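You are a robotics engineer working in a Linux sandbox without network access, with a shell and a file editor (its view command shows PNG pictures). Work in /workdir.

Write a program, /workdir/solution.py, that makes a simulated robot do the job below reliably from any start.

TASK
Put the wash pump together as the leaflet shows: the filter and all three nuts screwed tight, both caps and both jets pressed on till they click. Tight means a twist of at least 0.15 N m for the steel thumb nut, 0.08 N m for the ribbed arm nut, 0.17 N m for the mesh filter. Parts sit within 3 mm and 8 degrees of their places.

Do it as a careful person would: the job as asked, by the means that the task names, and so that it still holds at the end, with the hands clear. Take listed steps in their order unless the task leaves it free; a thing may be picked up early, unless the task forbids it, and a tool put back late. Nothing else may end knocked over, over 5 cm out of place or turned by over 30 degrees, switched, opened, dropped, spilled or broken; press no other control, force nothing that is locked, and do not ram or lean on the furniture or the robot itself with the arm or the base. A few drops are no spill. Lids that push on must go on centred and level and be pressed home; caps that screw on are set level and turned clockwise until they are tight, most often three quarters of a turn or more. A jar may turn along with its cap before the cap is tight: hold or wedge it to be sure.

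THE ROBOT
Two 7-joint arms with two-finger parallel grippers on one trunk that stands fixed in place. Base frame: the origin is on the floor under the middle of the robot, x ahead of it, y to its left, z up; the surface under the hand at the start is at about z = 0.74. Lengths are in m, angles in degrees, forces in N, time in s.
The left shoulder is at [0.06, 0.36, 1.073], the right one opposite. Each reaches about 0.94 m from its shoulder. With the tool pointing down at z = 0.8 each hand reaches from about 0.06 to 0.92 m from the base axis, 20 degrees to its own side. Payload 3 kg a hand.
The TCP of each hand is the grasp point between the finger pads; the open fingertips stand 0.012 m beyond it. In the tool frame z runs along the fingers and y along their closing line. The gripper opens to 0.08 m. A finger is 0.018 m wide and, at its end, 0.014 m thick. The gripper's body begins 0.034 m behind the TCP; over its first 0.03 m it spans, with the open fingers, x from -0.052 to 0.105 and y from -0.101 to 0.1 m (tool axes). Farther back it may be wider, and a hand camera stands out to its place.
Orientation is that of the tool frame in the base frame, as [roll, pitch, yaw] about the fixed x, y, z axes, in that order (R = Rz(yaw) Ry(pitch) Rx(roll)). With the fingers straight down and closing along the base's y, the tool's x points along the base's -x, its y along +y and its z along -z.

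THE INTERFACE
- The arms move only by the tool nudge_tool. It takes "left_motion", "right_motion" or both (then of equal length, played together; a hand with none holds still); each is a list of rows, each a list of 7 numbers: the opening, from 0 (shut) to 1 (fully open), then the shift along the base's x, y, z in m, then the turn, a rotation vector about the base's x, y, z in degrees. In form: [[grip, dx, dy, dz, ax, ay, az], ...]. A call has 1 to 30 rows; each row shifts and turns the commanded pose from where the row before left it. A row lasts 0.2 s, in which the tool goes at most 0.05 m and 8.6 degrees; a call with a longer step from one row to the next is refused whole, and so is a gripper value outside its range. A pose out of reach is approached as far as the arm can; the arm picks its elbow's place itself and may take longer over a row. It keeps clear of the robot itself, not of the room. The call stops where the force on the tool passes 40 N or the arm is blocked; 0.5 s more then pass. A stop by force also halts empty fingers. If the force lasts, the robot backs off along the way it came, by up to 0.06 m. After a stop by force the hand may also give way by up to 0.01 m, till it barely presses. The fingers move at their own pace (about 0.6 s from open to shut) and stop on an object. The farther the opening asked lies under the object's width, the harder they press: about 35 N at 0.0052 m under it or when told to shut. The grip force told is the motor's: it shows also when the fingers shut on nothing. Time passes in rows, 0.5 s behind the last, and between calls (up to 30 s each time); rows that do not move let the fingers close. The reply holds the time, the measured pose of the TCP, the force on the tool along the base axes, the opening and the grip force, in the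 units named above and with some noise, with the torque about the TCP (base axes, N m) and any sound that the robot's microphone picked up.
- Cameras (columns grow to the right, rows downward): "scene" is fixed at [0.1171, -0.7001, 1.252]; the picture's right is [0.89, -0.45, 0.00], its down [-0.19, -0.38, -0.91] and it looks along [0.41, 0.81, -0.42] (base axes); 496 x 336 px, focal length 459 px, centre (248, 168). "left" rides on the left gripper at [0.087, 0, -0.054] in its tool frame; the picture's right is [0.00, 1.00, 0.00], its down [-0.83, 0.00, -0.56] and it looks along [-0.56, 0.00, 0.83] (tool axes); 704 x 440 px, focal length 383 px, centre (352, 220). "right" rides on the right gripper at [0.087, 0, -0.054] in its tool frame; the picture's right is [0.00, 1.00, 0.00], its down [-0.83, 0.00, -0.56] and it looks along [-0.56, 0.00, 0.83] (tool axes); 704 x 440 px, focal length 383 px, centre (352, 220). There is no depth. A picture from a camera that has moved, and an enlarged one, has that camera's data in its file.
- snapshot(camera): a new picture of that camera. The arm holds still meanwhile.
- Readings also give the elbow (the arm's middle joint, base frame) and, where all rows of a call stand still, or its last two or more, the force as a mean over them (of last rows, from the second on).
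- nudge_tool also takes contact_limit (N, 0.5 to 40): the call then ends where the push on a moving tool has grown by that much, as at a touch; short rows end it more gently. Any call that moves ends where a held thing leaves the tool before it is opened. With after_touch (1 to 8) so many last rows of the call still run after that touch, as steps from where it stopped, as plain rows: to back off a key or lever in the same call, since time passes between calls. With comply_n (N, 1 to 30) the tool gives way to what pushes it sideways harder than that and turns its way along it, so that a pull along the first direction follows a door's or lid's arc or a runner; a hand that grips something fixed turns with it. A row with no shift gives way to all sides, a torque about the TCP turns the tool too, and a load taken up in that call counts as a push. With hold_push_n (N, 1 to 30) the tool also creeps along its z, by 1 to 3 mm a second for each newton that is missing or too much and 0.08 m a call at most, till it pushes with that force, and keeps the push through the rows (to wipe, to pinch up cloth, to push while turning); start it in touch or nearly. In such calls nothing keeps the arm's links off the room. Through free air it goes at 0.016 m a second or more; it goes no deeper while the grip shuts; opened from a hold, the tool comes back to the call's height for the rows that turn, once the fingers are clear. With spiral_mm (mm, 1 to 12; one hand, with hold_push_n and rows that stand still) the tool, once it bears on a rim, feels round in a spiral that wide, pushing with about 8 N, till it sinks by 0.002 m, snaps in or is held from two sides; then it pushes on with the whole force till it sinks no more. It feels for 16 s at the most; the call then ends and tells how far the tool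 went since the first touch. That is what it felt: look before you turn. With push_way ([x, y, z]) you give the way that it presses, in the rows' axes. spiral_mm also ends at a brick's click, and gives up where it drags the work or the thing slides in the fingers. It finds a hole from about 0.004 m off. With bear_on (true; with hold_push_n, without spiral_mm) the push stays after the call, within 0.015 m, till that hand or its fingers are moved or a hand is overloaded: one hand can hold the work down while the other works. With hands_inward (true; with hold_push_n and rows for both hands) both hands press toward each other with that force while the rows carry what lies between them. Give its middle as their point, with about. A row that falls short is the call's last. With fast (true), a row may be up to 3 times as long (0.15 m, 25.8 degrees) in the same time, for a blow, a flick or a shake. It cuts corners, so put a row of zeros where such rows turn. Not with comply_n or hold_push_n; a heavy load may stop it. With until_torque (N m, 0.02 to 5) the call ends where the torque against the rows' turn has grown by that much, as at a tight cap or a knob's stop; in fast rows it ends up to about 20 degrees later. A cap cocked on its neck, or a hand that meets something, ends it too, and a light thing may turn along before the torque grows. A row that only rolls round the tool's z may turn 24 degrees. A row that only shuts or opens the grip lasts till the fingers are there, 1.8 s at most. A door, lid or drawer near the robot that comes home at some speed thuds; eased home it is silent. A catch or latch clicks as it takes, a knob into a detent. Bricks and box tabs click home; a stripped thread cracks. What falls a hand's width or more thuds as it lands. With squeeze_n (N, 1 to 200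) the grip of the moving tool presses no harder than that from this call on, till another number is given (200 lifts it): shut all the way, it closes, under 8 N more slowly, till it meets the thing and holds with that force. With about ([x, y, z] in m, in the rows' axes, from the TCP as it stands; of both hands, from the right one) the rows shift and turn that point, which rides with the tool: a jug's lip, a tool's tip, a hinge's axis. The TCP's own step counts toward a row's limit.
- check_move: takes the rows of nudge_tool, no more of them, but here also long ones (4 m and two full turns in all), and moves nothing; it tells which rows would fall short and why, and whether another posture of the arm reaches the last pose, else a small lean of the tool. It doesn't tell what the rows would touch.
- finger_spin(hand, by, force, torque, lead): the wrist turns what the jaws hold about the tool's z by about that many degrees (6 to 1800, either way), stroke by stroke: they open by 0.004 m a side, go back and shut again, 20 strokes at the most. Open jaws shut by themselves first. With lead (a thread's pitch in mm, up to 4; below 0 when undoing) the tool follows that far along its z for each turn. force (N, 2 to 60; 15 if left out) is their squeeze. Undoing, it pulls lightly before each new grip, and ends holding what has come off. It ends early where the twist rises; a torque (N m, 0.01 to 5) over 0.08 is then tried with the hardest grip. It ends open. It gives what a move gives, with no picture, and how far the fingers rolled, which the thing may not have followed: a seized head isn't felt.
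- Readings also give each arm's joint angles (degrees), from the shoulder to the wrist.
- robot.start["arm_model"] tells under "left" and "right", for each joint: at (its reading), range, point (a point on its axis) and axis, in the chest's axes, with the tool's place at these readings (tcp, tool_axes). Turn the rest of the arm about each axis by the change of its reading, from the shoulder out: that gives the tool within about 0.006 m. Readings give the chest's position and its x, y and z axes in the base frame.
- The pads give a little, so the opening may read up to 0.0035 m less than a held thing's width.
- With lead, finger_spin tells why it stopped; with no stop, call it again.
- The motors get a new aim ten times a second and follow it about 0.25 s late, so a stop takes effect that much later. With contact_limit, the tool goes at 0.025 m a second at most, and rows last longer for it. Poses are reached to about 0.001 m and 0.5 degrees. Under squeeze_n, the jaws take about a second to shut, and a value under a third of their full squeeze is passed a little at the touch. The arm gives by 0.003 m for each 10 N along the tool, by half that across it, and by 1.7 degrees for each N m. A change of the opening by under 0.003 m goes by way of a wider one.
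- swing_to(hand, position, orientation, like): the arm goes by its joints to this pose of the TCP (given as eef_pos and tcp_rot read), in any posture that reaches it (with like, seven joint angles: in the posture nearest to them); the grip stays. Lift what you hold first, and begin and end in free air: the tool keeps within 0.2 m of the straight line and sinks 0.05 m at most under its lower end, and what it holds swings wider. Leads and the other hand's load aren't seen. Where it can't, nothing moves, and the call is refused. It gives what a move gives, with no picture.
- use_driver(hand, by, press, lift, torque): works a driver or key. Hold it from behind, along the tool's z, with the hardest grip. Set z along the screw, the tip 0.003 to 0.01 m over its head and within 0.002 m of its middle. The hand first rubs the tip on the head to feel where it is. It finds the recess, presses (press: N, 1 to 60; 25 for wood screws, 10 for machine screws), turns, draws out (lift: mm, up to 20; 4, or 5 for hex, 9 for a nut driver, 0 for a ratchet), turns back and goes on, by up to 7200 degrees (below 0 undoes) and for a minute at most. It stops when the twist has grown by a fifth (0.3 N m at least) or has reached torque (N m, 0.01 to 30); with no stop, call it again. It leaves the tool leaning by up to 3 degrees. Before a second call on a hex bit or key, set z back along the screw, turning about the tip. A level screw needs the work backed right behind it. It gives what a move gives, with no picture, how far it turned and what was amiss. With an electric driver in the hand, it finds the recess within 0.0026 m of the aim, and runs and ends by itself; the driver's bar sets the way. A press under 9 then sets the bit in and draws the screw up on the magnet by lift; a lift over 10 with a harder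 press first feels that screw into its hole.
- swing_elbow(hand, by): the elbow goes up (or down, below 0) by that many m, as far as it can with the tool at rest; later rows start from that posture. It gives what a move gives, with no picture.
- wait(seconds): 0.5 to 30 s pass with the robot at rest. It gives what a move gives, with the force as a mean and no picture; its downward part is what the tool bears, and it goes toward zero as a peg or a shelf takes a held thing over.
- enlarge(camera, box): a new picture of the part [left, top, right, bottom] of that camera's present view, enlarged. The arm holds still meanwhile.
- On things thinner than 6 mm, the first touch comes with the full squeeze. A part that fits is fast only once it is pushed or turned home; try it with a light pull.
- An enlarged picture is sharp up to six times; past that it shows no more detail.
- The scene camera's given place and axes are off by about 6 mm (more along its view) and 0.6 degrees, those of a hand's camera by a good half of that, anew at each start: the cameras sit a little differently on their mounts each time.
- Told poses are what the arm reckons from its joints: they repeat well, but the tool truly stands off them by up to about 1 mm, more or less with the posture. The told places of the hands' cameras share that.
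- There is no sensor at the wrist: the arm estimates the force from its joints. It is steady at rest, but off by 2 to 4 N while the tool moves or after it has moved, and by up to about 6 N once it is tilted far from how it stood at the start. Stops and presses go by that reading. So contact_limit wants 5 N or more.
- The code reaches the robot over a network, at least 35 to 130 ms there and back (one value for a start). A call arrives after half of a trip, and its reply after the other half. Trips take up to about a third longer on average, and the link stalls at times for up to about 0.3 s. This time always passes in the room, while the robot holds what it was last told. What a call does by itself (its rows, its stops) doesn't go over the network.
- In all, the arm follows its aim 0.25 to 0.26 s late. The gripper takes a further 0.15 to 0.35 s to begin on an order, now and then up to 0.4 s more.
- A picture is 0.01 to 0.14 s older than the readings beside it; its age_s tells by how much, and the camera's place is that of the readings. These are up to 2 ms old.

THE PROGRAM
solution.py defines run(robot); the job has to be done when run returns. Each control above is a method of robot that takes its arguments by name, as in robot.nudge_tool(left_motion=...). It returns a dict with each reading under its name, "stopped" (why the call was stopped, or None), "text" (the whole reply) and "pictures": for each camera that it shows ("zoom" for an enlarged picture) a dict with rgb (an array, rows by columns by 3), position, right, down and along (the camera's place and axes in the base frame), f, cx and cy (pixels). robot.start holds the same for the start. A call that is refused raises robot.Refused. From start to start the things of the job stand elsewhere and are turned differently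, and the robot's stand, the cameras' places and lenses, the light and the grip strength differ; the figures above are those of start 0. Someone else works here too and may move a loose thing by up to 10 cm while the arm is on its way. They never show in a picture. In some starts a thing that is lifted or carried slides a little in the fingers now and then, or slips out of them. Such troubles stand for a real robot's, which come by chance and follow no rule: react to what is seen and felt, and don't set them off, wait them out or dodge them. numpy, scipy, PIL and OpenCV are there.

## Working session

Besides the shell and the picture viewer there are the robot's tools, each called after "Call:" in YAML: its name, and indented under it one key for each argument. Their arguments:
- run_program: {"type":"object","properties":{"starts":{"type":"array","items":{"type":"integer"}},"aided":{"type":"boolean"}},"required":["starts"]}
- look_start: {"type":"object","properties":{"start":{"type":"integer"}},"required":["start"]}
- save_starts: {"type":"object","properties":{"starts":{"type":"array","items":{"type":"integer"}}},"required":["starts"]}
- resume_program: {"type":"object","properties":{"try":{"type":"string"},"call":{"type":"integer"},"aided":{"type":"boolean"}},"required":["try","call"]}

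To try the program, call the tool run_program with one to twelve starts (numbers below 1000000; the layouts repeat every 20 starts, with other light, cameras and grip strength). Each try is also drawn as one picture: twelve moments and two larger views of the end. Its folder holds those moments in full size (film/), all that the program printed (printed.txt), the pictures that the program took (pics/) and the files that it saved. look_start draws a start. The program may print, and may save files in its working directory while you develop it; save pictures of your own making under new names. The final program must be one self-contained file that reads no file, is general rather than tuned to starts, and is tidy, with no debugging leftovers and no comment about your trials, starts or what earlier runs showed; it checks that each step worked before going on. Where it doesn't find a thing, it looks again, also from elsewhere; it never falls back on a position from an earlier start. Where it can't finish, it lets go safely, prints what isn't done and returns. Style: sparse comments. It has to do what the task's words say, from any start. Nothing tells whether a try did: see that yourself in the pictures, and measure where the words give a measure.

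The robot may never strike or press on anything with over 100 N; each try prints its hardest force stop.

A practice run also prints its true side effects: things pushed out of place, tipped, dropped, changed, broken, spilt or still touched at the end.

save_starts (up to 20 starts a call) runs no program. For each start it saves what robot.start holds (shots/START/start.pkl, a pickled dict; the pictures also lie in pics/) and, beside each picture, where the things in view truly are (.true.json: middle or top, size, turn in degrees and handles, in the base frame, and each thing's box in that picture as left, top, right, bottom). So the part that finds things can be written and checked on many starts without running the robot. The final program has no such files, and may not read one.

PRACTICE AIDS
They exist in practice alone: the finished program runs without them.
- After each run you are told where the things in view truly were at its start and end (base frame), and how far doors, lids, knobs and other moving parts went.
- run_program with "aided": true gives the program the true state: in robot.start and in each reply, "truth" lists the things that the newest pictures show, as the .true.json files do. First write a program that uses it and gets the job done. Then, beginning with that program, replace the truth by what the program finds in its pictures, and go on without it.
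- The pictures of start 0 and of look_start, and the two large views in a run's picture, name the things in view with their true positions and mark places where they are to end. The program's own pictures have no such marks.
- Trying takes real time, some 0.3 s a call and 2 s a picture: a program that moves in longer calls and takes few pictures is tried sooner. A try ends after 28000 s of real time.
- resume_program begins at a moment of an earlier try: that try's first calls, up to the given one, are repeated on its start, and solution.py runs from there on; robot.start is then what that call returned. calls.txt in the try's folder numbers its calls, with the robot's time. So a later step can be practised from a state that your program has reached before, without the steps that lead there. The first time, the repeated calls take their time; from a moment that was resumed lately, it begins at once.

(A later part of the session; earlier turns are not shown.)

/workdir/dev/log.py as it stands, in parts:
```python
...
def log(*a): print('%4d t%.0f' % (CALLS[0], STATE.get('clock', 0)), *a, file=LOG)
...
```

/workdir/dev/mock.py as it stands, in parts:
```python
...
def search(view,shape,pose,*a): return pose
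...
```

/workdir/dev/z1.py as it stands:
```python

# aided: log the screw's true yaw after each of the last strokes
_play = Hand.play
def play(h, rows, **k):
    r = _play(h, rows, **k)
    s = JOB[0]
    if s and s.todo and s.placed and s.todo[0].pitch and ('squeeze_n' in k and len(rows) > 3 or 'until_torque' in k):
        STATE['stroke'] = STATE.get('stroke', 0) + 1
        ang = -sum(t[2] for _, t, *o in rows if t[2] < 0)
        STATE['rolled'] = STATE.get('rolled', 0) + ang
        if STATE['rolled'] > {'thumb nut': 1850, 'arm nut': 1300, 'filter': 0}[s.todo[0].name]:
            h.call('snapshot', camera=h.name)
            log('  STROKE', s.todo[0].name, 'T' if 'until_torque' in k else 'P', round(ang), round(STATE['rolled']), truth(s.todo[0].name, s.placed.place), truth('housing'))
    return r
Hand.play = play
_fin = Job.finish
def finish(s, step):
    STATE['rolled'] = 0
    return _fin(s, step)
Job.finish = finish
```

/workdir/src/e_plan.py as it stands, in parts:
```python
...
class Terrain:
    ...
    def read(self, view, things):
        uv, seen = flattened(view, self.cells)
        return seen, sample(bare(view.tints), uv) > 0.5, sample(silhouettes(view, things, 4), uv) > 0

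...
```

Call:
run_program:
  starts: [160,164,165,168,171,172,173,176]
  aided: true

```text
start 160: the program ran to its end; ended at 981 s after 627 calls; force stops 0; side effects: none; picture: runs/038_start160/film.png
truly, at the start (base frame, m): pump housing middle [0.512, 0.054, 0.764], turned -87.0 degrees; shaft seal middle [0.574, 0.256, 0.744], turned 44.0 degrees; pump impeller middle [0.638, 0.229, 0.75], turned -102.0 degrees; pump cover middle [0.446, 0.29, 0.778], turned -16.0 degrees; thrust ring middle [0.64, 0.317, 0.745], turned 58.0 degrees; spare spray arm middle [0.34, 0.072, 0.749], turned -59.0 degrees; coarse strainer middle [0.4, -0.098, 0.759], turned 111.0 degrees; steel thumb nut middle [0.671, -0.217, 0.749], turned -160.0 degrees; steel thumb nut middle [0.624, -0.064, 0.749], turned -11.0 degrees; ribbed arm nut middle [0.402, -0.179, 0.748], turned 88.0 degrees; spray jet middle [0.341, -0.16, 0.746], turned 159.0 degrees; spray jet middle [0.3, -0.062, 0.746], turned -144.0 degrees; valve cap middle [0.631, 0.095, 0.752], turned -177.0 degrees; mesh filter middle [0.491, -0.11, 0.763], turned -57.0 degrees; soap pump middle [0.62, -0.445, 0.808], turned -90.0 degrees; chrome bell middle [0.59, 0.455, 0.757], turned -90.0 degrees
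truly, at the end (base frame, m): pump housing middle [0.511, 0.053, 0.764], turned -99.0 degrees; pump cover middle [0.508, 0.089, 0.808], turned -99.0 degrees; thrust ring middle [0.508, 0.089, 0.815], turned 7.0 degrees; spare spray arm middle [0.508, 0.09, 0.828], turned -100.0 degrees; coarse strainer middle [0.47, 0.004, 0.795], turned 109.0 degrees; steel thumb nut middle [0.46, 0.097, 0.783], turned 88.0 degrees; steel thumb nut middle [0.555, 0.081, 0.783], turned -96.0 degrees; ribbed arm nut middle [0.508, 0.089, 0.844], turned -40.0 degrees; spray jet middle [0.494, 0.009, 0.837], turned 158.0 degrees; spray jet middle [0.522, 0.17, 0.837], turned -140.0 degrees; valve cap middle [0.533, -0.014, 0.782], turned 99.0 degrees; mesh filter middle [0.469, 0.004, 0.773], turned 177.0 degrees; chrome bell middle [0.59, 0.455, 0.757], turned -90.0 degrees; soap pump middle [0.62, -0.445, 0.808], turned -90.0 degrees; acrylic knob middle [0.505, 0.44, 0.751], turned -90.0 degrees; wash pump leaflet middle [0.821, 0.073, 0.873], turned -86.0 degrees
The pump is put together.

start 164: the program ran to its end; ended at 1025 s after 639 calls; force stops 0; side effects: none; picture: runs/038_start164/film.png
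truly, at the start (base frame, m): pump housing middle [0.479, 0.007, 0.764], turned -171.0 degrees; shaft seal middle [0.546, 0.128, 0.744], turned 13.0 degrees; pump impeller middle [0.589, 0.304, 0.75], turned 159.0 degrees; pump cover middle [0.369, 0.24, 0.778], turned 115.0 degrees; thrust ring middle [0.376, 0.145, 0.745], turned -160.0 degrees; spare spray arm middle [0.289, 0.012, 0.749], turned -111.0 degrees; drain valve middle [0.584, 0.158, 0.757], turned 164.0 degrees; coarse strainer middle [0.617, -0.185, 0.759], turned -88.0 degrees; impeller cap middle [0.479, 0.249, 0.745], turned 53.0 degrees; steel thumb nut middle [0.444, -0.228, 0.749], turned -34.0 degrees; steel thumb nut middle [0.511, -0.126, 0.749], turned -15.0 degrees; ribbed arm nut middle [0.273, -0.252, 0.748], turned 173.0 degrees; spray jet middle [0.388, -0.138, 0.746], turned 107.0 degrees; spray jet middle [0.517, -0.189, 0.746], turned -109.0 degrees; valve cap middle [0.641, -0.022, 0.752], turned 27.0 degrees; mesh filter middle [0.317, -0.183, 0.763], turned -117.0 degrees
truly, at the end (base frame, m): pump housing middle [0.475, 0.009, 0.764], turned 151.0 degrees; pump cover middle [0.51, 0.0, 0.808], turned -29.0 degrees; thrust ring middle [0.51, 0.0, 0.815], turned -150.0 degrees; spare spray arm middle [0.509, 0.001, 0.828], turned -28.0 degrees; coarse strainer middle [0.443, 0.064, 0.795], turned -78.0 degrees; steel thumb nut middle [0.534, 0.043, 0.783], turned -11.0 degrees; steel thumb nut middle [0.488, -0.042, 0.783], turned -35.0 degrees; ribbed arm nut middle [0.51, 0.0, 0.844], turned 89.0 degrees; spray jet middle [0.437, 0.04, 0.837], turned 98.0 degrees; spray jet middle [0.582, -0.038, 0.837], turned -22.0 degrees; valve cap middle [0.405, 0.01, 0.782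], turned 108.0 degrees; mesh filter middle [0.443, 0.065, 0.773], turned 11.0 degrees; chrome bell middle [0.59, 0.405, 0.757], turned -90.0 degrees; acrylic knob middle [0.505, 0.39, 0.751], turned -90.0 degrees; red cartridge middle [0.42, 0.36, 0.763], turned -90.0 degrees; soap pump middle [0.62, -0.495, 0.808], turned -90.0 degrees
The pump is put together.

start 165: the program ran to its end; ended at 1573 s after 909 calls; force stops 0; side effects: none; picture: runs/038_start165/film.png
truly, at the start (base frame, m): pump housing middle [0.579, -0.022, 0.764], turned -92.0 degrees; shaft seal middle [0.439, 0.053, 0.744], turned 175.0 degrees; pump impeller middle [0.338, 0.034, 0.75], turned -166.0 degrees; pump cover middle [0.667, 0.237, 0.778], turned 20.0 degrees; thrust ring middle [0.489, 0.236, 0.745], turned -87.0 degrees; spare spray arm middle [0.386, -0.083, 0.749], turned -32.0 degrees; drain valve middle [0.565, 0.106, 0.757], turned 101.0 degrees; coarse strainer middle [0.582, -0.276, 0.759], turned -113.0 degrees; impeller cap middle [0.684, -0.101, 0.745], turned 90.0 degrees; steel thumb nut middle [0.429, -0.311, 0.749], turned 92.0 degrees; steel thumb nut middle [0.65, -0.306, 0.749], turned -58.0 degrees; ribbed arm nut middle [0.41, 0.103, 0.748], turned -159.0 degrees; spray jet middle [0.602, -0.167, 0.746], turned -167.0 degrees; spray jet middle [0.534, -0.147, 0.746], turned -131.0 degrees; valve cap middle [0.664, -0.159, 0.752], turned -175.0 degrees; mesh filter middle [0.361, -0.267, 0.763], turned -92.0 degrees
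truly, at the end (base frame, m): pump housing middle [0.57, -0.024, 0.764], turned -122.0 degrees; pump cover middle [0.58, 0.011, 0.808], turned -122.0 degrees; thrust ring middle [0.58, 0.011, 0.815], turned -141.0 degrees; spare spray arm middle [0.58, 0.011, 0.828], turned -122.0 degrees; coarse strainer middle [0.513, -0.054, 0.795], turned -105.0 degrees; steel thumb nut middle [0.621, -0.014, 0.783], turned 143.0 degrees; steel thumb nut middle [0.539, 0.036, 0.783], turned -173.0 degrees; ribbed arm nut middle [0.58, 0.011, 0.844], turned 120.0 degrees; spray jet middle [0.624, 0.08, 0.837], turned -116.0 degrees; spray jet middle [0.534, -0.147, 0.746], turned -131.0 degrees; valve cap middle [0.565, -0.093, 0.782], turned -176.0 degrees; mesh filter middle [0.512, -0.053, 0.773], turned 142.0 degrees; soap pump middle [0.67, -0.545, 0.808], turned -90.0 degrees; wooden pump holder middle [0.67, -0.545, 0.763], turned -90.0 degrees; wash pump leaflet middle [0.809, -0.094, 0.873], turned -90.0 degrees; red cartridge middle [0.47, 0.31, 0.763], turned -90.0 degrees
thumb nut: the thumb nut is not where it was
jet: the jet is not where it was
jet: the jet is not where it was
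jet: the jet is not where it was
jet: the jet is not where it was
jet: the jet is not where it was
jet: the jet is not where it was
jet: the jet is not where it was
jet: the jet is not where it was
jet: the jet is not where it was
FAIL jet l over -0.0 call 905 t1564 real 2845
Not done: jet

start 168: the program ran to its end; ended at 990 s after 621 calls; force stops 0; side effects: none; picture: runs/038_start168/film.png
truly, at the start (base frame, m): pump housing middle [0.633, 0.022, 0.764], turned 98.0 degrees; shaft seal middle [0.491, -0.043, 0.744], turned -89.0 degrees; pump impeller middle [0.536, 0.251, 0.75], turned 33.0 degrees; pump cover middle [0.676, 0.294, 0.778], turned 106.0 degrees; thrust ring middle [0.437, 0.106, 0.745], turned 27.0 degrees; spare spray arm middle [0.431, -0.239, 0.749], turned -96.0 degrees; drain valve middle [0.768, 0.035, 0.757], turned 78.0 degrees; coarse strainer middle [0.576, -0.163, 0.759], turned 25.0 degrees; impeller cap middle [0.438, 0.198, 0.745], turned -89.0 degrees; steel thumb nut middle [0.444, -0.063, 0.749], turned -159.0 degrees; steel thumb nut middle [0.504, -0.099, 0.749], turned -37.0 degrees; ribbed arm nut middle [0.384, -0.042, 0.748], turned -6.0 degrees; spray jet middle [0.818, -0.206, 0.746], turned -5.0 degrees; spray jet middle [0.516, -0.261, 0.746], turned 123.0 degrees; valve cap middle [0.693, 0.209, 0.752], turned 174.0 degrees; mesh filter middle [0.698, -0.15, 0.763], turned -84.0 degrees
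truly, at the end (base frame, m): pump housing middle [0.629, 0.028, 0.764], turned 89.0 degrees; pump cover middle [0.639, -0.007, 0.808], turned 90.0 degrees; thrust ring middle [0.639, -0.007, 0.815], turned 17.0 degrees; spare spray arm middle [0.639, -0.007, 0.828], turned -88.0 degrees; coarse strainer middle [0.663, 0.083, 0.795], turned 42.0 degrees; steel thumb nut middle [0.591, -0.007, 0.783], turned -65.0 degrees; steel thumb nut middle [0.687, -0.008, 0.783], turned -111.0 degrees; ribbed arm nut middle [0.639, -0.007, 0.844], turned -103.0 degrees; spray jet middle [0.642, -0.089, 0.837], turned 29.0 degrees; spray jet middle [0.636, 0.075, 0.837], turned -76.0 degrees; valve cap middle [0.598, 0.09, 0.782], turned 101.0 degrees; mesh filter middle [0.664, 0.082, 0.773], turned 162.0 degrees; red cartridge middle [0.52, 0.36, 0.763], turned -90.0 degrees; acrylic knob middle [0.605, 0.39, 0.751], turned -90.0 degrees; blue button middle [0.455, 0.36, 0.747], turned -90.0 degrees; knurled bonnet nut middle [0.525, 0.425, 0.747], turned -90.0 degrees
The pump is put together.

start 171: the program ran to its end; ended at 1043 s after 668 calls; force stops 0; side effects: none; picture: runs/038_start171/film.png
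truly, at the start (base frame, m): pump housing middle [0.633, -0.11, 0.764], turned -88.0 degrees; shaft seal middle [0.412, 0.039, 0.744], turned -121.0 degrees; pump impeller middle [0.394, -0.193, 0.75], turned -76.0 degrees; pump cover middle [0.703, 0.112, 0.778], turned -73.0 degrees; thrust ring middle [0.694, 0.233, 0.745], turned -142.0 degrees; spare spray arm middle [0.428, -0.066, 0.749], turned 151.0 degrees; drain valve middle [0.614, 0.018, 0.757], turned -5.0 degrees; coarse strainer middle [0.524, -0.357, 0.759], turned 175.0 degrees; impeller cap middle [0.481, 0.195, 0.745], turned -43.0 degrees; steel thumb nut middle [0.482, 0.057, 0.749], turned -163.0 degrees; steel thumb nut middle [0.397, -0.287, 0.749], turned -63.0 degrees; ribbed arm nut middle [0.51, -0.234, 0.748], turned -66.0 degrees; spray jet middle [0.451, -0.247, 0.746], turned 14.0 degrees; spray jet middle [0.725, -0.296, 0.746], turned -114.0 degrees; valve cap middle [0.847, -0.288, 0.752], turned -173.0 degrees; mesh filter middle [0.63, -0.266, 0.763], turned -70.0 degrees
truly, at the end (base frame, m): pump housing middle [0.634, -0.112, 0.764], turned -107.0 degrees; pump cover middle [0.635, -0.076, 0.808], turned -107.0 degrees; thrust ring middle [0.635, -0.076, 0.815], turned -175.0 degrees; spare spray arm middle [0.635, -0.076, 0.828], turned 73.0 degrees; coarse strainer middle [0.586, -0.155, 0.795], turned -64.0 degrees; steel thumb nut middle [0.588, -0.062, 0.783], turned 83.0 degrees; steel thumb nut middle [0.68, -0.09, 0.783], turned -135.0 degrees; ribbed arm nut middle [0.635, -0.076, 0.844], turned -141.0 degrees; spray jet middle [0.659, 0.003, 0.837], turned 96.0 degrees; spray jet middle [0.611, -0.154, 0.837], turned -94.0 degrees; valve cap middle [0.646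, -0.181, 0.782], turned 172.0 degrees; mesh filter middle [0.585, -0.155, 0.773], turned -175.0 degrees; red cartridge middle [0.52, 0.26, 0.763], turned -90.0 degrees; blue button middle [0.455, 0.26, 0.747], turned -90.0 degrees; acrylic knob middle [0.605, 0.29, 0.751], turned -90.0 degrees; knurled bonnet nut middle [0.525, 0.325, 0.747], turned -90.0 degrees
seal: the seal is not where it was
The pump is put together.

start 172: the program ran to its end; ended at 989 s after 640 calls; force stops 0; side effects: none; picture: runs/038_start172/film.png
truly, at the start (base frame, m): pump housing middle [0.534, -0.056, 0.764], turned -94.0 degrees; shaft seal middle [0.341, 0.138, 0.744], turned 165.0 degrees; pump impeller middle [0.326, -0.025, 0.75], turned 112.0 degrees; pump cover middle [0.555, 0.149, 0.778], turned 42.0 degrees; thrust ring middle [0.353, 0.048, 0.745], turned -176.0 degrees; spare spray arm middle [0.341, 0.244, 0.749], turned -171.0 degrees; drain valve middle [0.666, 0.023, 0.757], turned -19.0 degrees; coarse strainer middle [0.553, -0.244, 0.759], turned 37.0 degrees; impeller cap middle [0.28, 0.109, 0.745], turned 133.0 degrees; steel thumb nut middle [0.399, -0.032, 0.749], turned 46.0 degrees; steel thumb nut middle [0.373, -0.154, 0.749], turned 102.0 degrees; ribbed arm nut middle [0.282, -0.113, 0.748], turned 173.0 degrees; spray jet middle [0.359, -0.09, 0.746], turned 126.0 degrees; spray jet middle [0.641, -0.292, 0.746], turned 125.0 degrees; valve cap middle [0.663, -0.166, 0.752], turned 55.0 degrees; mesh filter middle [0.346, -0.246, 0.763], turned 139.0 degrees
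truly, at the end (base frame, m): pump housing middle [0.534, -0.06, 0.764], turned -110.0 degrees; pump cover middle [0.537, -0.023, 0.808], turned 70.0 degrees; thrust ring middle [0.537, -0.023, 0.815], turned 169.0 degrees; spare spray arm middle [0.537, -0.024, 0.828], turned 71.0 degrees; coarse strainer middle [0.484, -0.1, 0.795], turned 46.0 degrees; steel thumb nut middle [0.491, -0.007, 0.783], turned 131.0 degrees; steel thumb nut middle [0.582, -0.04, 0.783], turned 0.0 degrees; ribbed arm nut middle [0.537, -0.023, 0.844], turned 72.0 degrees; spray jet middle [0.51, -0.101, 0.837], turned 84.0 degrees; spray jet middle [0.564, 0.053, 0.837], turned -7.0 degrees; valve cap middle [0.543, -0.129, 0.782], turned 62.0 degrees; mesh filter middle [0.483, -0.1, 0.773], turned 1.0 degrees; acrylic knob middle [0.505, 0.34, 0.751], turned -90.0 degrees; red cartridge middle [0.42, 0.31, 0.763], turned -90.0 degrees; chrome bell middle [0.59, 0.355, 0.757], turned -90.0 degrees; soap pump middle [0.62, -0.545, 0.808], turned -90.0 degrees
impeller cap: the impeller cap is not where it was
The pump is put together.

start 173: the program ran to its end; ended at 1108 s after 652 calls; force stops 0; side effects: none; picture: runs/038_start173/film.png
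truly, at the start (base frame, m): pump housing middle [0.525, 0.05, 0.764], turned -90.0 degrees; shaft seal middle [0.323, 0.219, 0.744], turned -124.0 degrees; pump impeller middle [0.392, 0.271, 0.75], turned -81.0 degrees; pump cover middle [0.507, 0.291, 0.778], turned -132.0 degrees; thrust ring middle [0.296, 0.266, 0.745], turned -89.0 degrees; spare spray arm middle [0.328, 0.095, 0.749], turned -167.0 degrees; drain valve middle [0.563, 0.191, 0.757], turned -115.0 degrees; coarse strainer middle [0.569, -0.123, 0.759], turned -153.0 degrees; impeller cap middle [0.627, 0.111, 0.745], turned 69.0 degrees; steel thumb nut middle [0.374, -0.104, 0.749], turned 49.0 degrees; steel thumb nut middle [0.65, -0.073, 0.749], turned 43.0 degrees; ribbed arm nut middle [0.332, -0.158, 0.748], turned 109.0 degrees; spray jet middle [0.326, -0.076, 0.746], turned -69.0 degrees; spray jet middle [0.327, -0.029, 0.746], turned 118.0 degrees; valve cap middle [0.647, 0.063, 0.752], turned -127.0 degrees; mesh filter middle [0.485, -0.17, 0.763], turned -176.0 degrees
truly, at the end (base frame, m): pump housing middle [0.528, 0.048, 0.764], turned -96.0 degrees; pump cover middle [0.521, 0.084, 0.808], turned -96.0 degrees; thrust ring middle [0.448, -0.171, 0.745], turned -120.0 degrees; spare spray arm middle [0.328, 0.095, 0.749], turned -167.0 degrees; coarse strainer middle [0.489, -0.004, 0.795], turned -138.0 degrees; steel thumb nut middle [0.569, 0.079, 0.783], turned 146.0 degrees; steel thumb nut middle [0.473, 0.088, 0.783], turned -168.0 degrees; ribbed arm nut middle [0.332, -0.158, 0.748], turned 109.0 degrees; spray jet middle [0.326, -0.076, 0.746], turned -69.0 degrees; spray jet middle [0.327, -0.029, 0.746], turned 118.0 degrees; valve cap middle [0.553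, -0.017, 0.782], turned 149.0 degrees; mesh filter middle [0.488, -0.004, 0.773], turned 51.0 degrees; chrome bell middle [0.59, 0.455, 0.757], turned -90.0 degrees; red cartridge middle [0.42, 0.41, 0.763], turned -90.0 degrees; soap pump middle [0.62, -0.445, 0.808], turned -90.0 degrees; wash pump leaflet middle [0.814, 0.069, 0.873], turned -98.0 degrees
thrust ring: the arm does not reach
thrust ring: the arm does not reach
thrust ring: the arm does not reach
thrust ring: the arm does not reach
thrust ring: the arm does not reach
thrust ring: the arm does not reach
thrust ring: the arm does not reach
thrust ring: the arm does not reach
thrust ring: the arm does not reach
FAIL thrust ring l over 0.1 call 643 t1090 real 1850
Not done: thrust ring, spray arm, arm nut, jet, jet

start 176: the program ran to its end; ended at 996 s after 644 calls; force stops 0; side effects: none; picture: runs/038_start176/film.png
truly, at the start (base frame, m): pump housing middle [0.532, 0.0, 0.764], turned -91.0 degrees; shaft seal middle [0.316, 0.29, 0.744], turned 35.0 degrees; pump impeller middle [0.496, 0.276, 0.75], turned -155.0 degrees; pump cover middle [0.533, 0.167, 0.778], turned 81.0 degrees; thrust ring middle [0.394, 0.244, 0.745], turned 178.0 degrees; spare spray arm middle [0.492, -0.221, 0.749], turned 82.0 degrees; drain valve middle [0.603, -0.135, 0.757], turned -77.0 degrees; coarse strainer middle [0.612, -0.213, 0.759], turned -11.0 degrees; impeller cap middle [0.356, -0.153, 0.745], turned -140.0 degrees; steel thumb nut middle [0.375, 0.096, 0.749], turned 5.0 degrees; steel thumb nut middle [0.425, -0.105, 0.749], turned 161.0 degrees; ribbed arm nut middle [0.28, 0.049, 0.748], turned 173.0 degrees; spray jet middle [0.351, 0.013, 0.746], turned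 -66.0 degrees; spray jet middle [0.408, -0.053, 0.746], turned -15.0 degrees; valve cap middle [0.399, 0.014, 0.752], turned 19.0 degrees; mesh filter middle [0.294, -0.192, 0.763], turned 25.0 degrees
truly, at the end (base frame, m): pump housing middle [0.531, -0.001, 0.764], turned -101.0 degrees; pump cover middle [0.528, 0.035, 0.808], turned 79.0 degrees; thrust ring middle [0.528, 0.036, 0.815], turned 145.0 degrees; spare spray arm middle [0.528, 0.036, 0.828], turned 79.0 degrees; coarse strainer middle [0.488, -0.048, 0.795], turned 3.0 degrees; steel thumb nut middle [0.575, 0.026, 0.783], turned 81.0 degrees; steel thumb nut middle [0.481, 0.045, 0.783], turned -96.0 degrees; ribbed arm nut middle [0.528, 0.035, 0.844], turned 106.0 degrees; spray jet middle [0.544, 0.116, 0.837], turned -71.0 degrees; spray jet middle [0.512, -0.045, 0.837], turned -77.0 degrees; valve cap middle [0.55, -0.068, 0.782], turned 7.0 degrees; mesh filter middle [0.487, -0.048, 0.773], turned -104.0 degrees; red cartridge middle [0.42, 0.36, 0.763], turned -90.0 degrees; acrylic knob middle [0.505, 0.39, 0.751], turned -90.0 degrees; chrome bell middle [0.59, 0.405, 0.757], turned -90.0 degrees; blue button middle [0.355, 0.36, 0.747], turned -90.0 degrees
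thumb nut: the thumb nut is not where it was
The pump is put together.
```

```bash
cd /workdir; cat > dev/st.py <<'E'
import re,glob,sys
for f in sorted(sum([glob.glob('/workdir/runs/%s*/log.txt'%a) for a in sys.argv[1:]],[])):
    R=[];last=1e9
    for l in open(f):
        m=re.search(r'STROKE ([a-z ]+) ([PT]) (\d+) (\d+) TRUE\(.*?yaw (\S+) .*?TRUE\(.*?yaw (\S+) ',l)
        if m:
            if not R or R[-1][0]!=m[1] or int(m[4])<last: R.append((m[1],[]))
            last=int(m[4]); R[-1][1].append((m[2],int(m[3]),int(m[4]),float(m[5]),float(m[6])))
    out=[]
    for n,S in R:
        seat=None
        for a,b in zip(S,S[1:]):
            d=((a[3]-a[4])-(b[3]-b[4])+20)%360-20
            if d>4: seat=a[2]+min(d,b[1])
        P=[s for s in S if s[0]=='P']
        out.append('%s seat %s/%d (a%d) h%+.0f'%(n[:3],'%d'%seat if seat else '<%d'%S[0][2],P[-1][2],P[0][1],(S[-1][4]-S[0][4]+180)%360-180))
    print(f.split('/')[-2][-3:],' | '.join(out))
E
python3 dev/st.py 038; grep -h "STROKE arm\|STROKE fil" runs/038_start164/log.txt | cut -c10-120
```

```text
160 thu seat 2115/2691 (a60) h-2 | thu seat 2111/2586 (a65) h-1 | fil seat 196/135 (a45) h-7 | arm seat 1791/2192 (a157) h-5
164 thu seat 2139/2787 (a73) h-1 | thu seat 2108/2804 (a74) h+0 | fil seat <98/432 (a98) h-12 | arm seat 1792/2548 (a170) h-23
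165 thu seat 2119/2717 (a70) h-2 | thu seat 2118/3759 (a74) h-3 | fil seat <47/141 (a47) h-7 | arm seat 1862/2400 (a171) h-19
168 thu seat 2129/2890 (a78) h+0 | thu seat 2112/2718 (a73) h+0 | fil seat <60/180 (a60) h-4 | arm seat 1796/2256 (a174) h-3
171 thu seat 2115/2683 (a75) h+0 | thu seat 2110/2652 (a74) h-1 | fil seat 272/386 (a53) h-12 | arm seat 1785/2188 (a78) h-6
172 thu seat 2117/2527 (a65) h+0 | thu seat 2111/2719 (a73) h+0 | fil seat 62/155 (a52) h-4 | arm seat 1790/2298 (a144) h-11
173 thu seat 2118/2586 (a74) h-1 | thu seat 2115/2673 (a69) h+0 | fil seat <56/167 (a56) h-5
176 thu seat 2133/2702 (a64) h+0 | thu seat 2117/2668 (a78) h+0 | fil seat <60/119 (a60) h-3 | arm seat 1791/2284 (a163) h-7
   STROKE filter P 98 98 TRUE(422 32 750 yaw 38 tilt 0) TRUE(479 15 740 yaw -174 tilt 0)
   STROKE filter P 98 196 TRUE(424 32 750 yaw 33 tilt 0) TRUE(479 9 740 yaw -179 tilt 0)
   STROKE filter T 54 250 TRUE(423 33 750 yaw 39 tilt 0) TRUE(478 10 740 yaw -179 tilt 0)
   STROKE filter T 54 304 TRUE(422 33 750 yaw 36 tilt 0) TRUE(478 10 740 yaw -180 tilt 0)
   STROKE filter P 64 368 TRUE(424 34 750 yaw 29 tilt 0) TRUE(479 7 740 yaw 177 tilt 0)
   STROKE filter P 64 432 TRUE(426 33 750 yaw 26 tilt 0) TRUE(478 4 740 yaw 174 tilt 0)
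   STROKE filter T 54 486 TRUE(424 34 750 yaw 30 tilt 0) TRUE(477 5 740 yaw 174 tilt 0)
   STROKE filter T 54 540 TRUE(424 34 750 yaw 34 tilt 0) TRUE(476 5 740 yaw 174 tilt 0)
   STROKE arm nut P 170 1359 TRUE(511 1 838 yaw 177 tilt 0) TRUE(477 5 740 yaw 174 tilt 0)
   STROKE arm nut P 170 1529 TRUE(511 1 837 yaw 7 tilt 0) TRUE(477 5 740 yaw 174 tilt 0)
   STROKE arm nut P 170 1699 TRUE(511 1 837 yaw -163 tilt 0) TRUE(477 5 740 yaw 174 tilt 0)
   STROKE arm nut P 170 1868 TRUE(511 0 836 yaw 101 tilt 0) TRUE(478 6 740 yaw 171 tilt 0)
   STROKE arm nut P 170 2038 TRUE(511 0 836 yaw 96 tilt 0) TRUE(477 9 740 yaw 167 tilt 0)
   STROKE arm nut P 170 2208 TRUE(509 0 836 yaw 91 tilt 0) TRUE(477 11 740 yaw 162 tilt 0)
   STROKE arm nut P 170 2378 TRUE(511 1 836 yaw 86 tilt 0) TRUE(480 15 740 yaw 157 tilt 0)
   STROKE arm nut P 170 2548 TRUE(510 -1 836 yaw 81 tilt 0) TRUE(480 16 740 yaw 152 tilt 0)
   STROKE arm nut T 54 2602 TRUE(510 0 836 yaw 83 tilt 0) TRUE(480 17 740 yaw 152 tilt 0)
   STROKE arm nut T 54 2656 TRUE(510 0 836 yaw 89 tilt 0) TRUE(480 17 740 yaw 151 tilt 0)
```

```bash
cd /workdir && n=$(grep -n "does not reach" runs/038_start173/log.txt | head -1 | cut -d: -f1); awk -v n=$n 'NR>=n-14 && NR<=n+8' runs/038_start173/log.txt | cut -c1-260
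```

```text
 429 t689     r nudge 2  (489.20 -4.60 864.00 | 0.01 0.10 84.9) gap 22.0/0 [1.3, -0.3, -1.2] [0.02, 0.12, 0.03]  
 430 t689     fit#234 v113 housing (518.02 48.56 740.04 | 0.35 -0.14 -95.6) 0.78  TRUE(518 49 740 yaw -96 tilt 0)
 431 t689     fit#235 v114 strainer (489.06 -4.13 776.15 | 0.21 0.08 15.0) 0.79  TRUE(489 -4 776 yaw -138 tilt 0)
 431 t689     fit#236 v114 strainer (489.05 -4.15 776.18 | 0.19 0.08 15.0) 0.80  TRUE(489 -4 776 yaw -138 tilt 0)
 431 t689   over 0.14
 431 t689 ok   strainer r over 0.1 call 431 t689 real 1337
 432 t692     r nudge 5  (488.60 -4.00 1044.00 | 0.01 0.10 85.0) gap 22.0/0 [1.0, -0.1, -0.9] [0.05, 0.16, 0.18]  
 433 t695     r nudge 12  (379.20 -500.80 1061.30 | -0.10 -0.10 -0.2) gap 22.0/0 [2.8, 0.0, -0.1] [0.13, 0.21, 0.17]  
 433 t695 pick thrust ring thrust ring
 434 t697     l nudge 10  (312.80 311.80 894.90 | 0.06 -0.08 -53.8) gap 41.8/0 [1.1, 4.2, 0.6] [-0.21, 0.25, 0.05]  ["left hand out of reach, approached as far as the arm can: row 8 (row 8: the arm would meet the robot's body; short by 0.027 m and 6.0 degrees)
 435 t698     l nudge 3  (312.90 311.50 944.70 | -0.14 0.02 -53.7) gap 41.8/0 [-1.0, 0.4, -2.8] [0.01, 0.06, -0.1]  
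 436 t700     l swing 0 {'position': [0.29625, 0.26544400332649953, 0.905], 'orientation': [180.0, 0.0, 113.17851475404433]} (296.60 265.30 905.10 | 0.13 -0.05 -66.7) gap 41.8/0 [0.2, 2.9, 0.8] [-0.21, 0.22, -0.11]  
 437 t700     l nudge 3  (298.10 264.30 888.20 | 0.03 0.45 -67.0) gap 41.8/0 [0.9, 1.8, 0.4] [-0.07, 0.2, 0.14]  ['left hand out of reach, approached as far as the arm can: row 1 (row 1: joint 2, 4 at its end (1 is at the shoulder); short by 0.009 m and 0.0 de
 438 t701     l nudge 2  (299.10 264.60 877.40 | 0.03 0.45 -67.0) gap 41.8/0 [-0.5, 2.6, 1.5] [-0.12, 0.07, 0.02]  ['left hand out of reach, approached as far as the arm can: row 1 (row 1: joint 2, 4 at its end (1 is at the shoulder); short by 0.023 m and 1.0 
 438 t701   ! pick Trouble('the arm does not reach')
 438 t701 survey
 439 t705     l nudge 11  (691.40 168.90 1069.20 | 9.17 19.51 -24.9) gap 79.8/0 [2.4, 2.2, 0.5] [-0.09, 0.5, -0.02]  
 441 t706     l nudge 5  (543.60 162.30 1067.20 | 9.04 19.47 -24.9) gap 79.8/0 [-1.2, 1.5, -0.6] [0.03, 0.04, -0.2]  
 443 t708     l nudge 5  (374.40 163.20 1068.00 | 9.13 19.43 -24.9) gap 79.8/0 [1.0, 2.8, 1.9] [-0.04, 0.24, 0.07]  
 445 t711     l nudge 9  (379.60 500.10 1060.30 | 0.00 -0.00 -0.1) gap 79.8/0 [1.3, 2.3, 0.6] [-0.18, 0.2, -0.13]  
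 446 t714     r nudge 11  (691.50 -169.00 1067.30 | -9.01 19.79 25.0) gap 79.8/0 [0.3, 0.5, -0.4] [0.04, 0.09, 0.14]  
 448 t716     r nudge 5  (543.10 -162.80 1068.80 | -8.96 19.30 24.9) gap 79.8/0 [1.3, 0.4, -1.2] [0.08, 0.1, 0.13]  
 450 t717     r nudge 5  (374.30 -162.00 1067.40 | -9.22 19.38 24.9) gap 79.8/0 [1.1, 0.0, -0.5] [0.14, 0.18, 0.14]  
```

```bash
cd /workdir && n=$(grep -n "does not reach" runs/038_start173/log.txt | head -1 | cut -d: -f1); awk -v n=$n 'NR>n' runs/038_start173/log.txt | grep "pick \|insert\|put_down\|!\|reach\|swing\|rest " | cut -c1-100,150-300 | awk 'NR<=22' | cut -c1-230
```

```text
 458 t744   rest 0 (296.14 265.72 740.00 | -0.00 0.00 0.0) TRUE(296 266 740 yaw -89 tilt 0)
 458 t744 pick thrust ring thrust ring
 459 t750     l nudge 16  (299.20 261.20 855.70 | 0.32 -0.16 -60.8) gap 41.8/0 [2.0, 2.0, 0.8] [0.09hed as far as the arm can: row 15 (row 15: joint 4 at its end (1 is at the shoulder); short by 0.006 m and 6.0 degrees)']
 461 t753     l swing 0 {'position': [0.29614305169120436, 0.2657162595097786, 0.905], 'orientation'0 904.80 | 0.09 0.04 -66.8) gap 41.8/0 [-0.2, 0.4, 0.1] [0.05, 0.15, -0.05]  
 462 t754     l nudge 3  (297.70 265.10 892.60 | 0.01 0.22 -66.7) gap 41.8/0 [1.9, 2.4, 2.6] [-0.25,d as far as the arm can: row 1 (row 1: joint 2, 4 at its end (1 is at the shoulder); short by 0.013 m and 0.0 degrees)']
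 463 t754     l nudge 2  (299.40 264.00 874.20 | 0.25 0.43 -66.6) gap 41.8/0 [1.8, 2.1, 2.3] [-0.08,ed as far as the arm can: row 1 (row 1: joint 2, 4 at its end (1 is at the shoulder); short by 0.019 m and 0.0 degrees)']
 463 t754   ! pick Trouble('the arm does not reach')
 483 t797   rest 0 (295.99 265.72 740.00 | -0.00 0.00 0.0) TRUE(296 266 740 yaw -89 tilt 0)
 483 t797 pick thrust ring thrust ring
 484 t802     l nudge 16  (299.10 262.90 855.40 | 0.27 0.36 -63.7) gap 41.8/0 [2.0, 0.0, 0.3] [0.13, as far as the arm can: row 15 (row 15: joint 4 at its end (1 is at the shoulder); short by 0.003 m and 3.0 degrees)']
 486 t804     l swing 0 {'position': [0.2959899561500681, 0.2657161835954294, 0.905], 'orientation': 905.40 | 0.18 0.08 -66.6) gap 41.8/0 [0.9, 0.8, -0.1] [0.18, 0.38, -0.07]  
 487 t805     l nudge 3  (297.60 264.80 888.60 | 0.18 0.08 -66.6) gap 41.8/0 [1.9, 1.9, 1.3] [-0.07,d as far as the arm can: row 1 (row 1: joint 2, 4 at its end (1 is at the shoulder); short by 0.009 m and 0.0 degrees)']
 488 t806     l nudge 2  (299.30 264.00 866.40 | 0.04 0.67 -67.0) gap 41.8/0 [1.2, 1.6, 2.4] [-0.08,d as far as the arm can: row 1 (row 1: joint 2, 4 at its end (1 is at the shoulder); short by 0.012 m and 0.0 degrees)']
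 488 t806   ! pick Trouble('the arm does not reach')
 508 t843   rest 0 (296.25 265.77 740.00 | -0.00 0.00 0.0) TRUE(296 266 740 yaw -89 tilt 0)
 508 t843 pick thrust ring thrust ring
 509 t848     l nudge 16  (300.10 263.10 855.20 | -0.14 0.27 -63.0) gap 41.8/0 [3.4, -0.2, 1.9] [0.0ched as far as the arm can: row 15 (row 15: joint 4 at its end (1 is at the shoulder); short by 0.005 m and 4.0 degrees)']
 511 t850     l swing 0 {'position': [0.2962513906552428, 0.2657748977138129, 0.905], 'orientation': 905.20 | -0.09 -0.04 -66.8) gap 41.8/0 [0.6, 2.3, -0.3] [-0.12, 0.34, 0.07]  
 512 t851     l nudge 3  (298.20 265.10 888.90 | 0.30 0.56 -66.8) gap 41.8/0 [2.3, 3.4, 1.2] [-0.37,d as far as the arm can: row 1 (row 1: joint 2, 4 at its end (1 is at the shoulder); short by 0.009 m and 0.0 degrees)']
 513 t852     l nudge 2  (299.00 264.40 877.40 | 0.30 0.57 -66.7) gap 41.8/0 [1.7, 0.8, 0.4] [0.0, 0 as far as the arm can: row 1 (row 1: joint 2, 4 at its end (1 is at the shoulder); short by 0.023 m and 1.0 degrees)']
 513 t852   ! pick Trouble('the arm does not reach')
 533 t890   rest 0 (296.20 265.86 740.00 | -0.00 0.00 0.0) TRUE(296 266 740 yaw -89 tilt 0)
```

```bash
cd /workdir && n=$(grep -n "jet is not where" runs/038_start165/log.txt | head -1 | cut -d: -f1); awk -v n=$n 'NR>=n-7 && NR<=n' runs/038_start165/log.txt | cut -c1-150; grep -B1 "jet is not where" runs/038_start165/log.txt | grep fit | cut -c1-90 | head -4; grep -B14 "screw arm" runs/038_start171/log.txt | grep "nudge\|over" | cut -c1-100; grep "STROKE arm" runs/038_start165/log.txt | sed -n 2,5p | cut -c10-120
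```

```text
 665 t1118     l nudge 17  (532.90 -147.60 870.90 | 0.10 0.30 -127.0) gap 28.1/0 [1.0, -0.6, 0.2] [0.16, -0.2, -0.09]  
 666 t1119     l nudge 1 {'contact_limit': 15} (533.80 -147.80 856.30 | 0.04 0.22 -126.9) gap 28.1/0 [-0.6, 0.5, -0.5] [0.12, -0.05, 0.1]  
 667 t1119     fit#325 v171 jet (533.26 -147.45 739.96 | -0.01 0.01 -0.0) 0.84  TRUE(534 -147 740 yaw -131 tilt 0)
 668 t1121     l nudge 3  (532.90 -147.40 785.10 | -0.16 -0.38 -127.4) gap 28.1/0 [-0.2, -1.0, -1.1] [0.3, -0.22, 0.06]  
 669 t1121     fit#326 v172 jet (533.64 -147.77 740.24 | -0.00 0.00 -0.0) 0.83  TRUE(534 -147 740 yaw -131 tilt 0)
 670 t1123     l nudge 1 {'contact_limit': 10} (533.60 -147.40 754.80 | -0.16 -0.38 -127.4) gap 28.1/0 [-0.3, 0.1, -1.0] [-0.01, -0.13, 0.32]  
 671 t1123     fit#327 v173 jet (533.64 -147.77 740.24 | 0.00 0.00 -0.0) 0.00  TRUE(534 -147 740 yaw -131 tilt 0)
 671 t1123   ! pick Trouble('the jet is not where it was')
 671 t1123     fit#327 v173 jet (533.64 -147.77 740.24 | 0.00 0.00 -0.0) 0.00  TRUE(534 -1
 700 t1178     fit#334 v185 jet (533.58 -147.48 740.24 | 0.00 0.00 -0.0) 0.00  TRUE(534 -1
 729 t1232     fit#341 v197 jet (533.67 -147.72 740.01 | 0.00 0.00 -0.0) 0.00  TRUE(534 -1
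 759 t1287     fit#348 v209 jet (533.38 -147.26 739.90 | 0.00 0.00 -0.0) 0.00  TRUE(534 -1
 539 t836     r nudge 25  (636.40 -77.60 860.60 | 0.16 -0.48 -18.7) gap 29.2/18 [-0.6, 0.9, -1.4] [-
 540 t837     r nudge 1  (636.20 -77.50 861.80 | 0.25 -0.51 -18.7) gap 35.3/0 [0.0, 2.4, 1.1] [-0.4,
 541 t838     r nudge 2  (636.40 -77.40 901.40 | 0.25 -0.51 -18.7) gap 35.3/0 [0.3, -0.5, 1.5] [-0.0
 542 t839     r nudge 2  (636.40 -77.50 900.30 | -0.03 0.22 -18.7) gap 35.3/0 [0.7, 0.3, 2.8] [-0.12
 544 t839   over 7.93
8   STROKE arm nut P 171 1543 TRUE(582 12 838 yaw 89 tilt 0) TRUE(573 -22 740 yaw -103 tilt 0)
3   STROKE arm nut P 171 1714 TRUE(582 12 837 yaw -83 tilt 0) TRUE(573 -22 740 yaw -103 tilt 0)
9   STROKE arm nut P 171 1886 TRUE(582 12 836 yaw 128 tilt 0) TRUE(573 -22 740 yaw -104 tilt 0)
5   STROKE arm nut P 171 2057 TRUE(582 11 836 yaw 123 tilt 0) TRUE(571 -22 740 yaw -109 tilt 0)
```

```bash
cd /workdir && tail -42 runs/038_start173/log.txt | grep -v "fit#\|found" | cut -c1-92,140-290 | cut -c1-215 | head -24; for d in runs/038*; do echo -n "${d: -3}: "; python3 - $d <<'E'
import re,sys
L=open(sys.argv[1]+'/log.txt').read().split('\n'); o=[]
for i,l in enumerate(L):
    m=re.search(r' insert (thumb|arm nut|filter)',l)
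    if m and '!' not in l:
        j=next(k for k in range(i,len(L)) if '  depth' in L[k]); y=lambda s: float(re.search(r'\| \S+ \S+ (\S+)\)',s)[1])
        o.append('%s d%s %.0f'%(m[1][:3],L[j].split('depth ')[1],(y(L[j-1])-y(L[j+1]))%360))
print(o)
E
done
```

```text
 626 t1055 stand_up thrust ring thrust ring
 627 t1065     r nudge 7  (379.70 -500.70 1060.10 | 0.10 0.40 -0.0) gap 79.8/0 [2.3, 0.4, -1
 627 t1065 locate thrust ring
 628 t1070     l nudge 24  (368.90 249.30 878.70 | 0.11 0.09 172.6) gap 79.8/0 [0.5, 0.9, 1.
 630 t1074     l nudge 16  (376.00 273.40 877.50 | 0.09 0.04 -66.3) gap 79.8/0 [1.7, 0.7, -0
 632 t1078     l nudge 16  (343.10 195.20 876.80 | 0.28 0.04 52.8) gap 79.8/0 [0.0, 2.8, 0.6
 633 t1078   resting v186 share 0.52
 633 t1078   rest 0 (296.03 265.74 740.00 | -0.00 0.00 0.1) TRUE(296 266 740 yaw -89 tilt 0)
 633 t1078 pick thrust ring thrust ring
 634 t1084     l nudge 16  (299.30 263.70 854.50 | 0.28 0.58 -64.2) gap 41.8/0 [1.5, 3.0, 0.h, approached as far as the arm can: row 15 (row 15: joint 4 at its end (1 is at the shoulder); short by 0.003 m and 2.0 de
 636 t1085     l nudge 3  (295.90 265.40 782.30 | -0.05 -0.13 -66.4) gap 41.8/0 [1.0, 2.5, 1
 638 t1087     l nudge 1 {'contact_limit': 10} (295.90 266.20 754.90 | -0.05 -0.13 -66.9) ga
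 640 t1088     l nudge 1 {'squeeze_n': 25} (295.80 266.10 755.00 | -0.05 -0.13 -66.9) gap 29
 641 t1088   grasp (0.31 0.01 -14.93 | -0.10 0.10 67.0) seen (0.31 0.01 -14.79 | -0.11 0.14 
 641 t1088 insert thrust ring
 642 t1090     l nudge 4  (297.80 266.00 834.10 | 0.04 -0.09 -66.9) gap 28.7/26 [2.3, 1.8, -ach, approached as far as the arm can: row 2 (row 2: joint 4 at its end (1 is at the shoulder); short by 0.006 m and 0.0 de
 643 t1090     l nudge 3  (298.60 264.80 841.80 | -0.09 -0.04 -67.0) gap 28.7/25 [-0.1, 3.3, reach, approached as far as the arm can: row 1 (row 1: joint 4 at its end (1 is at the shoulder); short by 0.017 m and 0.0
 643 t1090   ! insert Trouble('the arm does not reach')
 643 t1090 FAIL thrust ring l over 0.1 call 643 t1090 real 1850
 643 t1090 put_down thrust ring
 644 t1093     l nudge 11  (447.00 -170.70 802.20 | 0.11 0.08 -98.4) gap 28.7/24 [0.9, 1.3, 
 645 t1095     l nudge 1 {'contact_limit': 15} (447.70 -171.50 767.20 | 0.11 0.08 -98.9) gap
 645 t1095 check_grasp
 646 t1095   grasp (0.31 0.01 -14.93 | -0.10 0.10 67.0) seen (0.31 0.01 -14.79 | -0.11 0.14 
160: ['thu d39.3 60', 'thu d40.0 64', 'fil d13.1 130', 'arm d75.9 179']
164: ['thu d39.9 60', 'thu d39.8 64', 'fil d13.9 114', 'arm d75.6 179']
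165: ['thu d40.2 60', 'thu d40.0 65', 'fil d13.1 135', 'arm d76.1 180']
168: ['thu d39.1 60', 'thu d39.1 65', 'fil d13.2 130', 'arm d75.8 180']
171: ['thu d39.7 65', 'thu d40.1 65', 'fil d14.5 130', 'arm d76.0 180']
172: ['thu d39.9 65', 'thu d40.0 65', 'fil d14.3 120', 'arm d75.9 179']
173: ['thu d40.1 65', 'thu d38.6 65', 'fil d13.2 130']
176: ['thu d39.6 65', 'thu d39.9 60', 'fil d12.6 130', 'arm d75.7 180']
```

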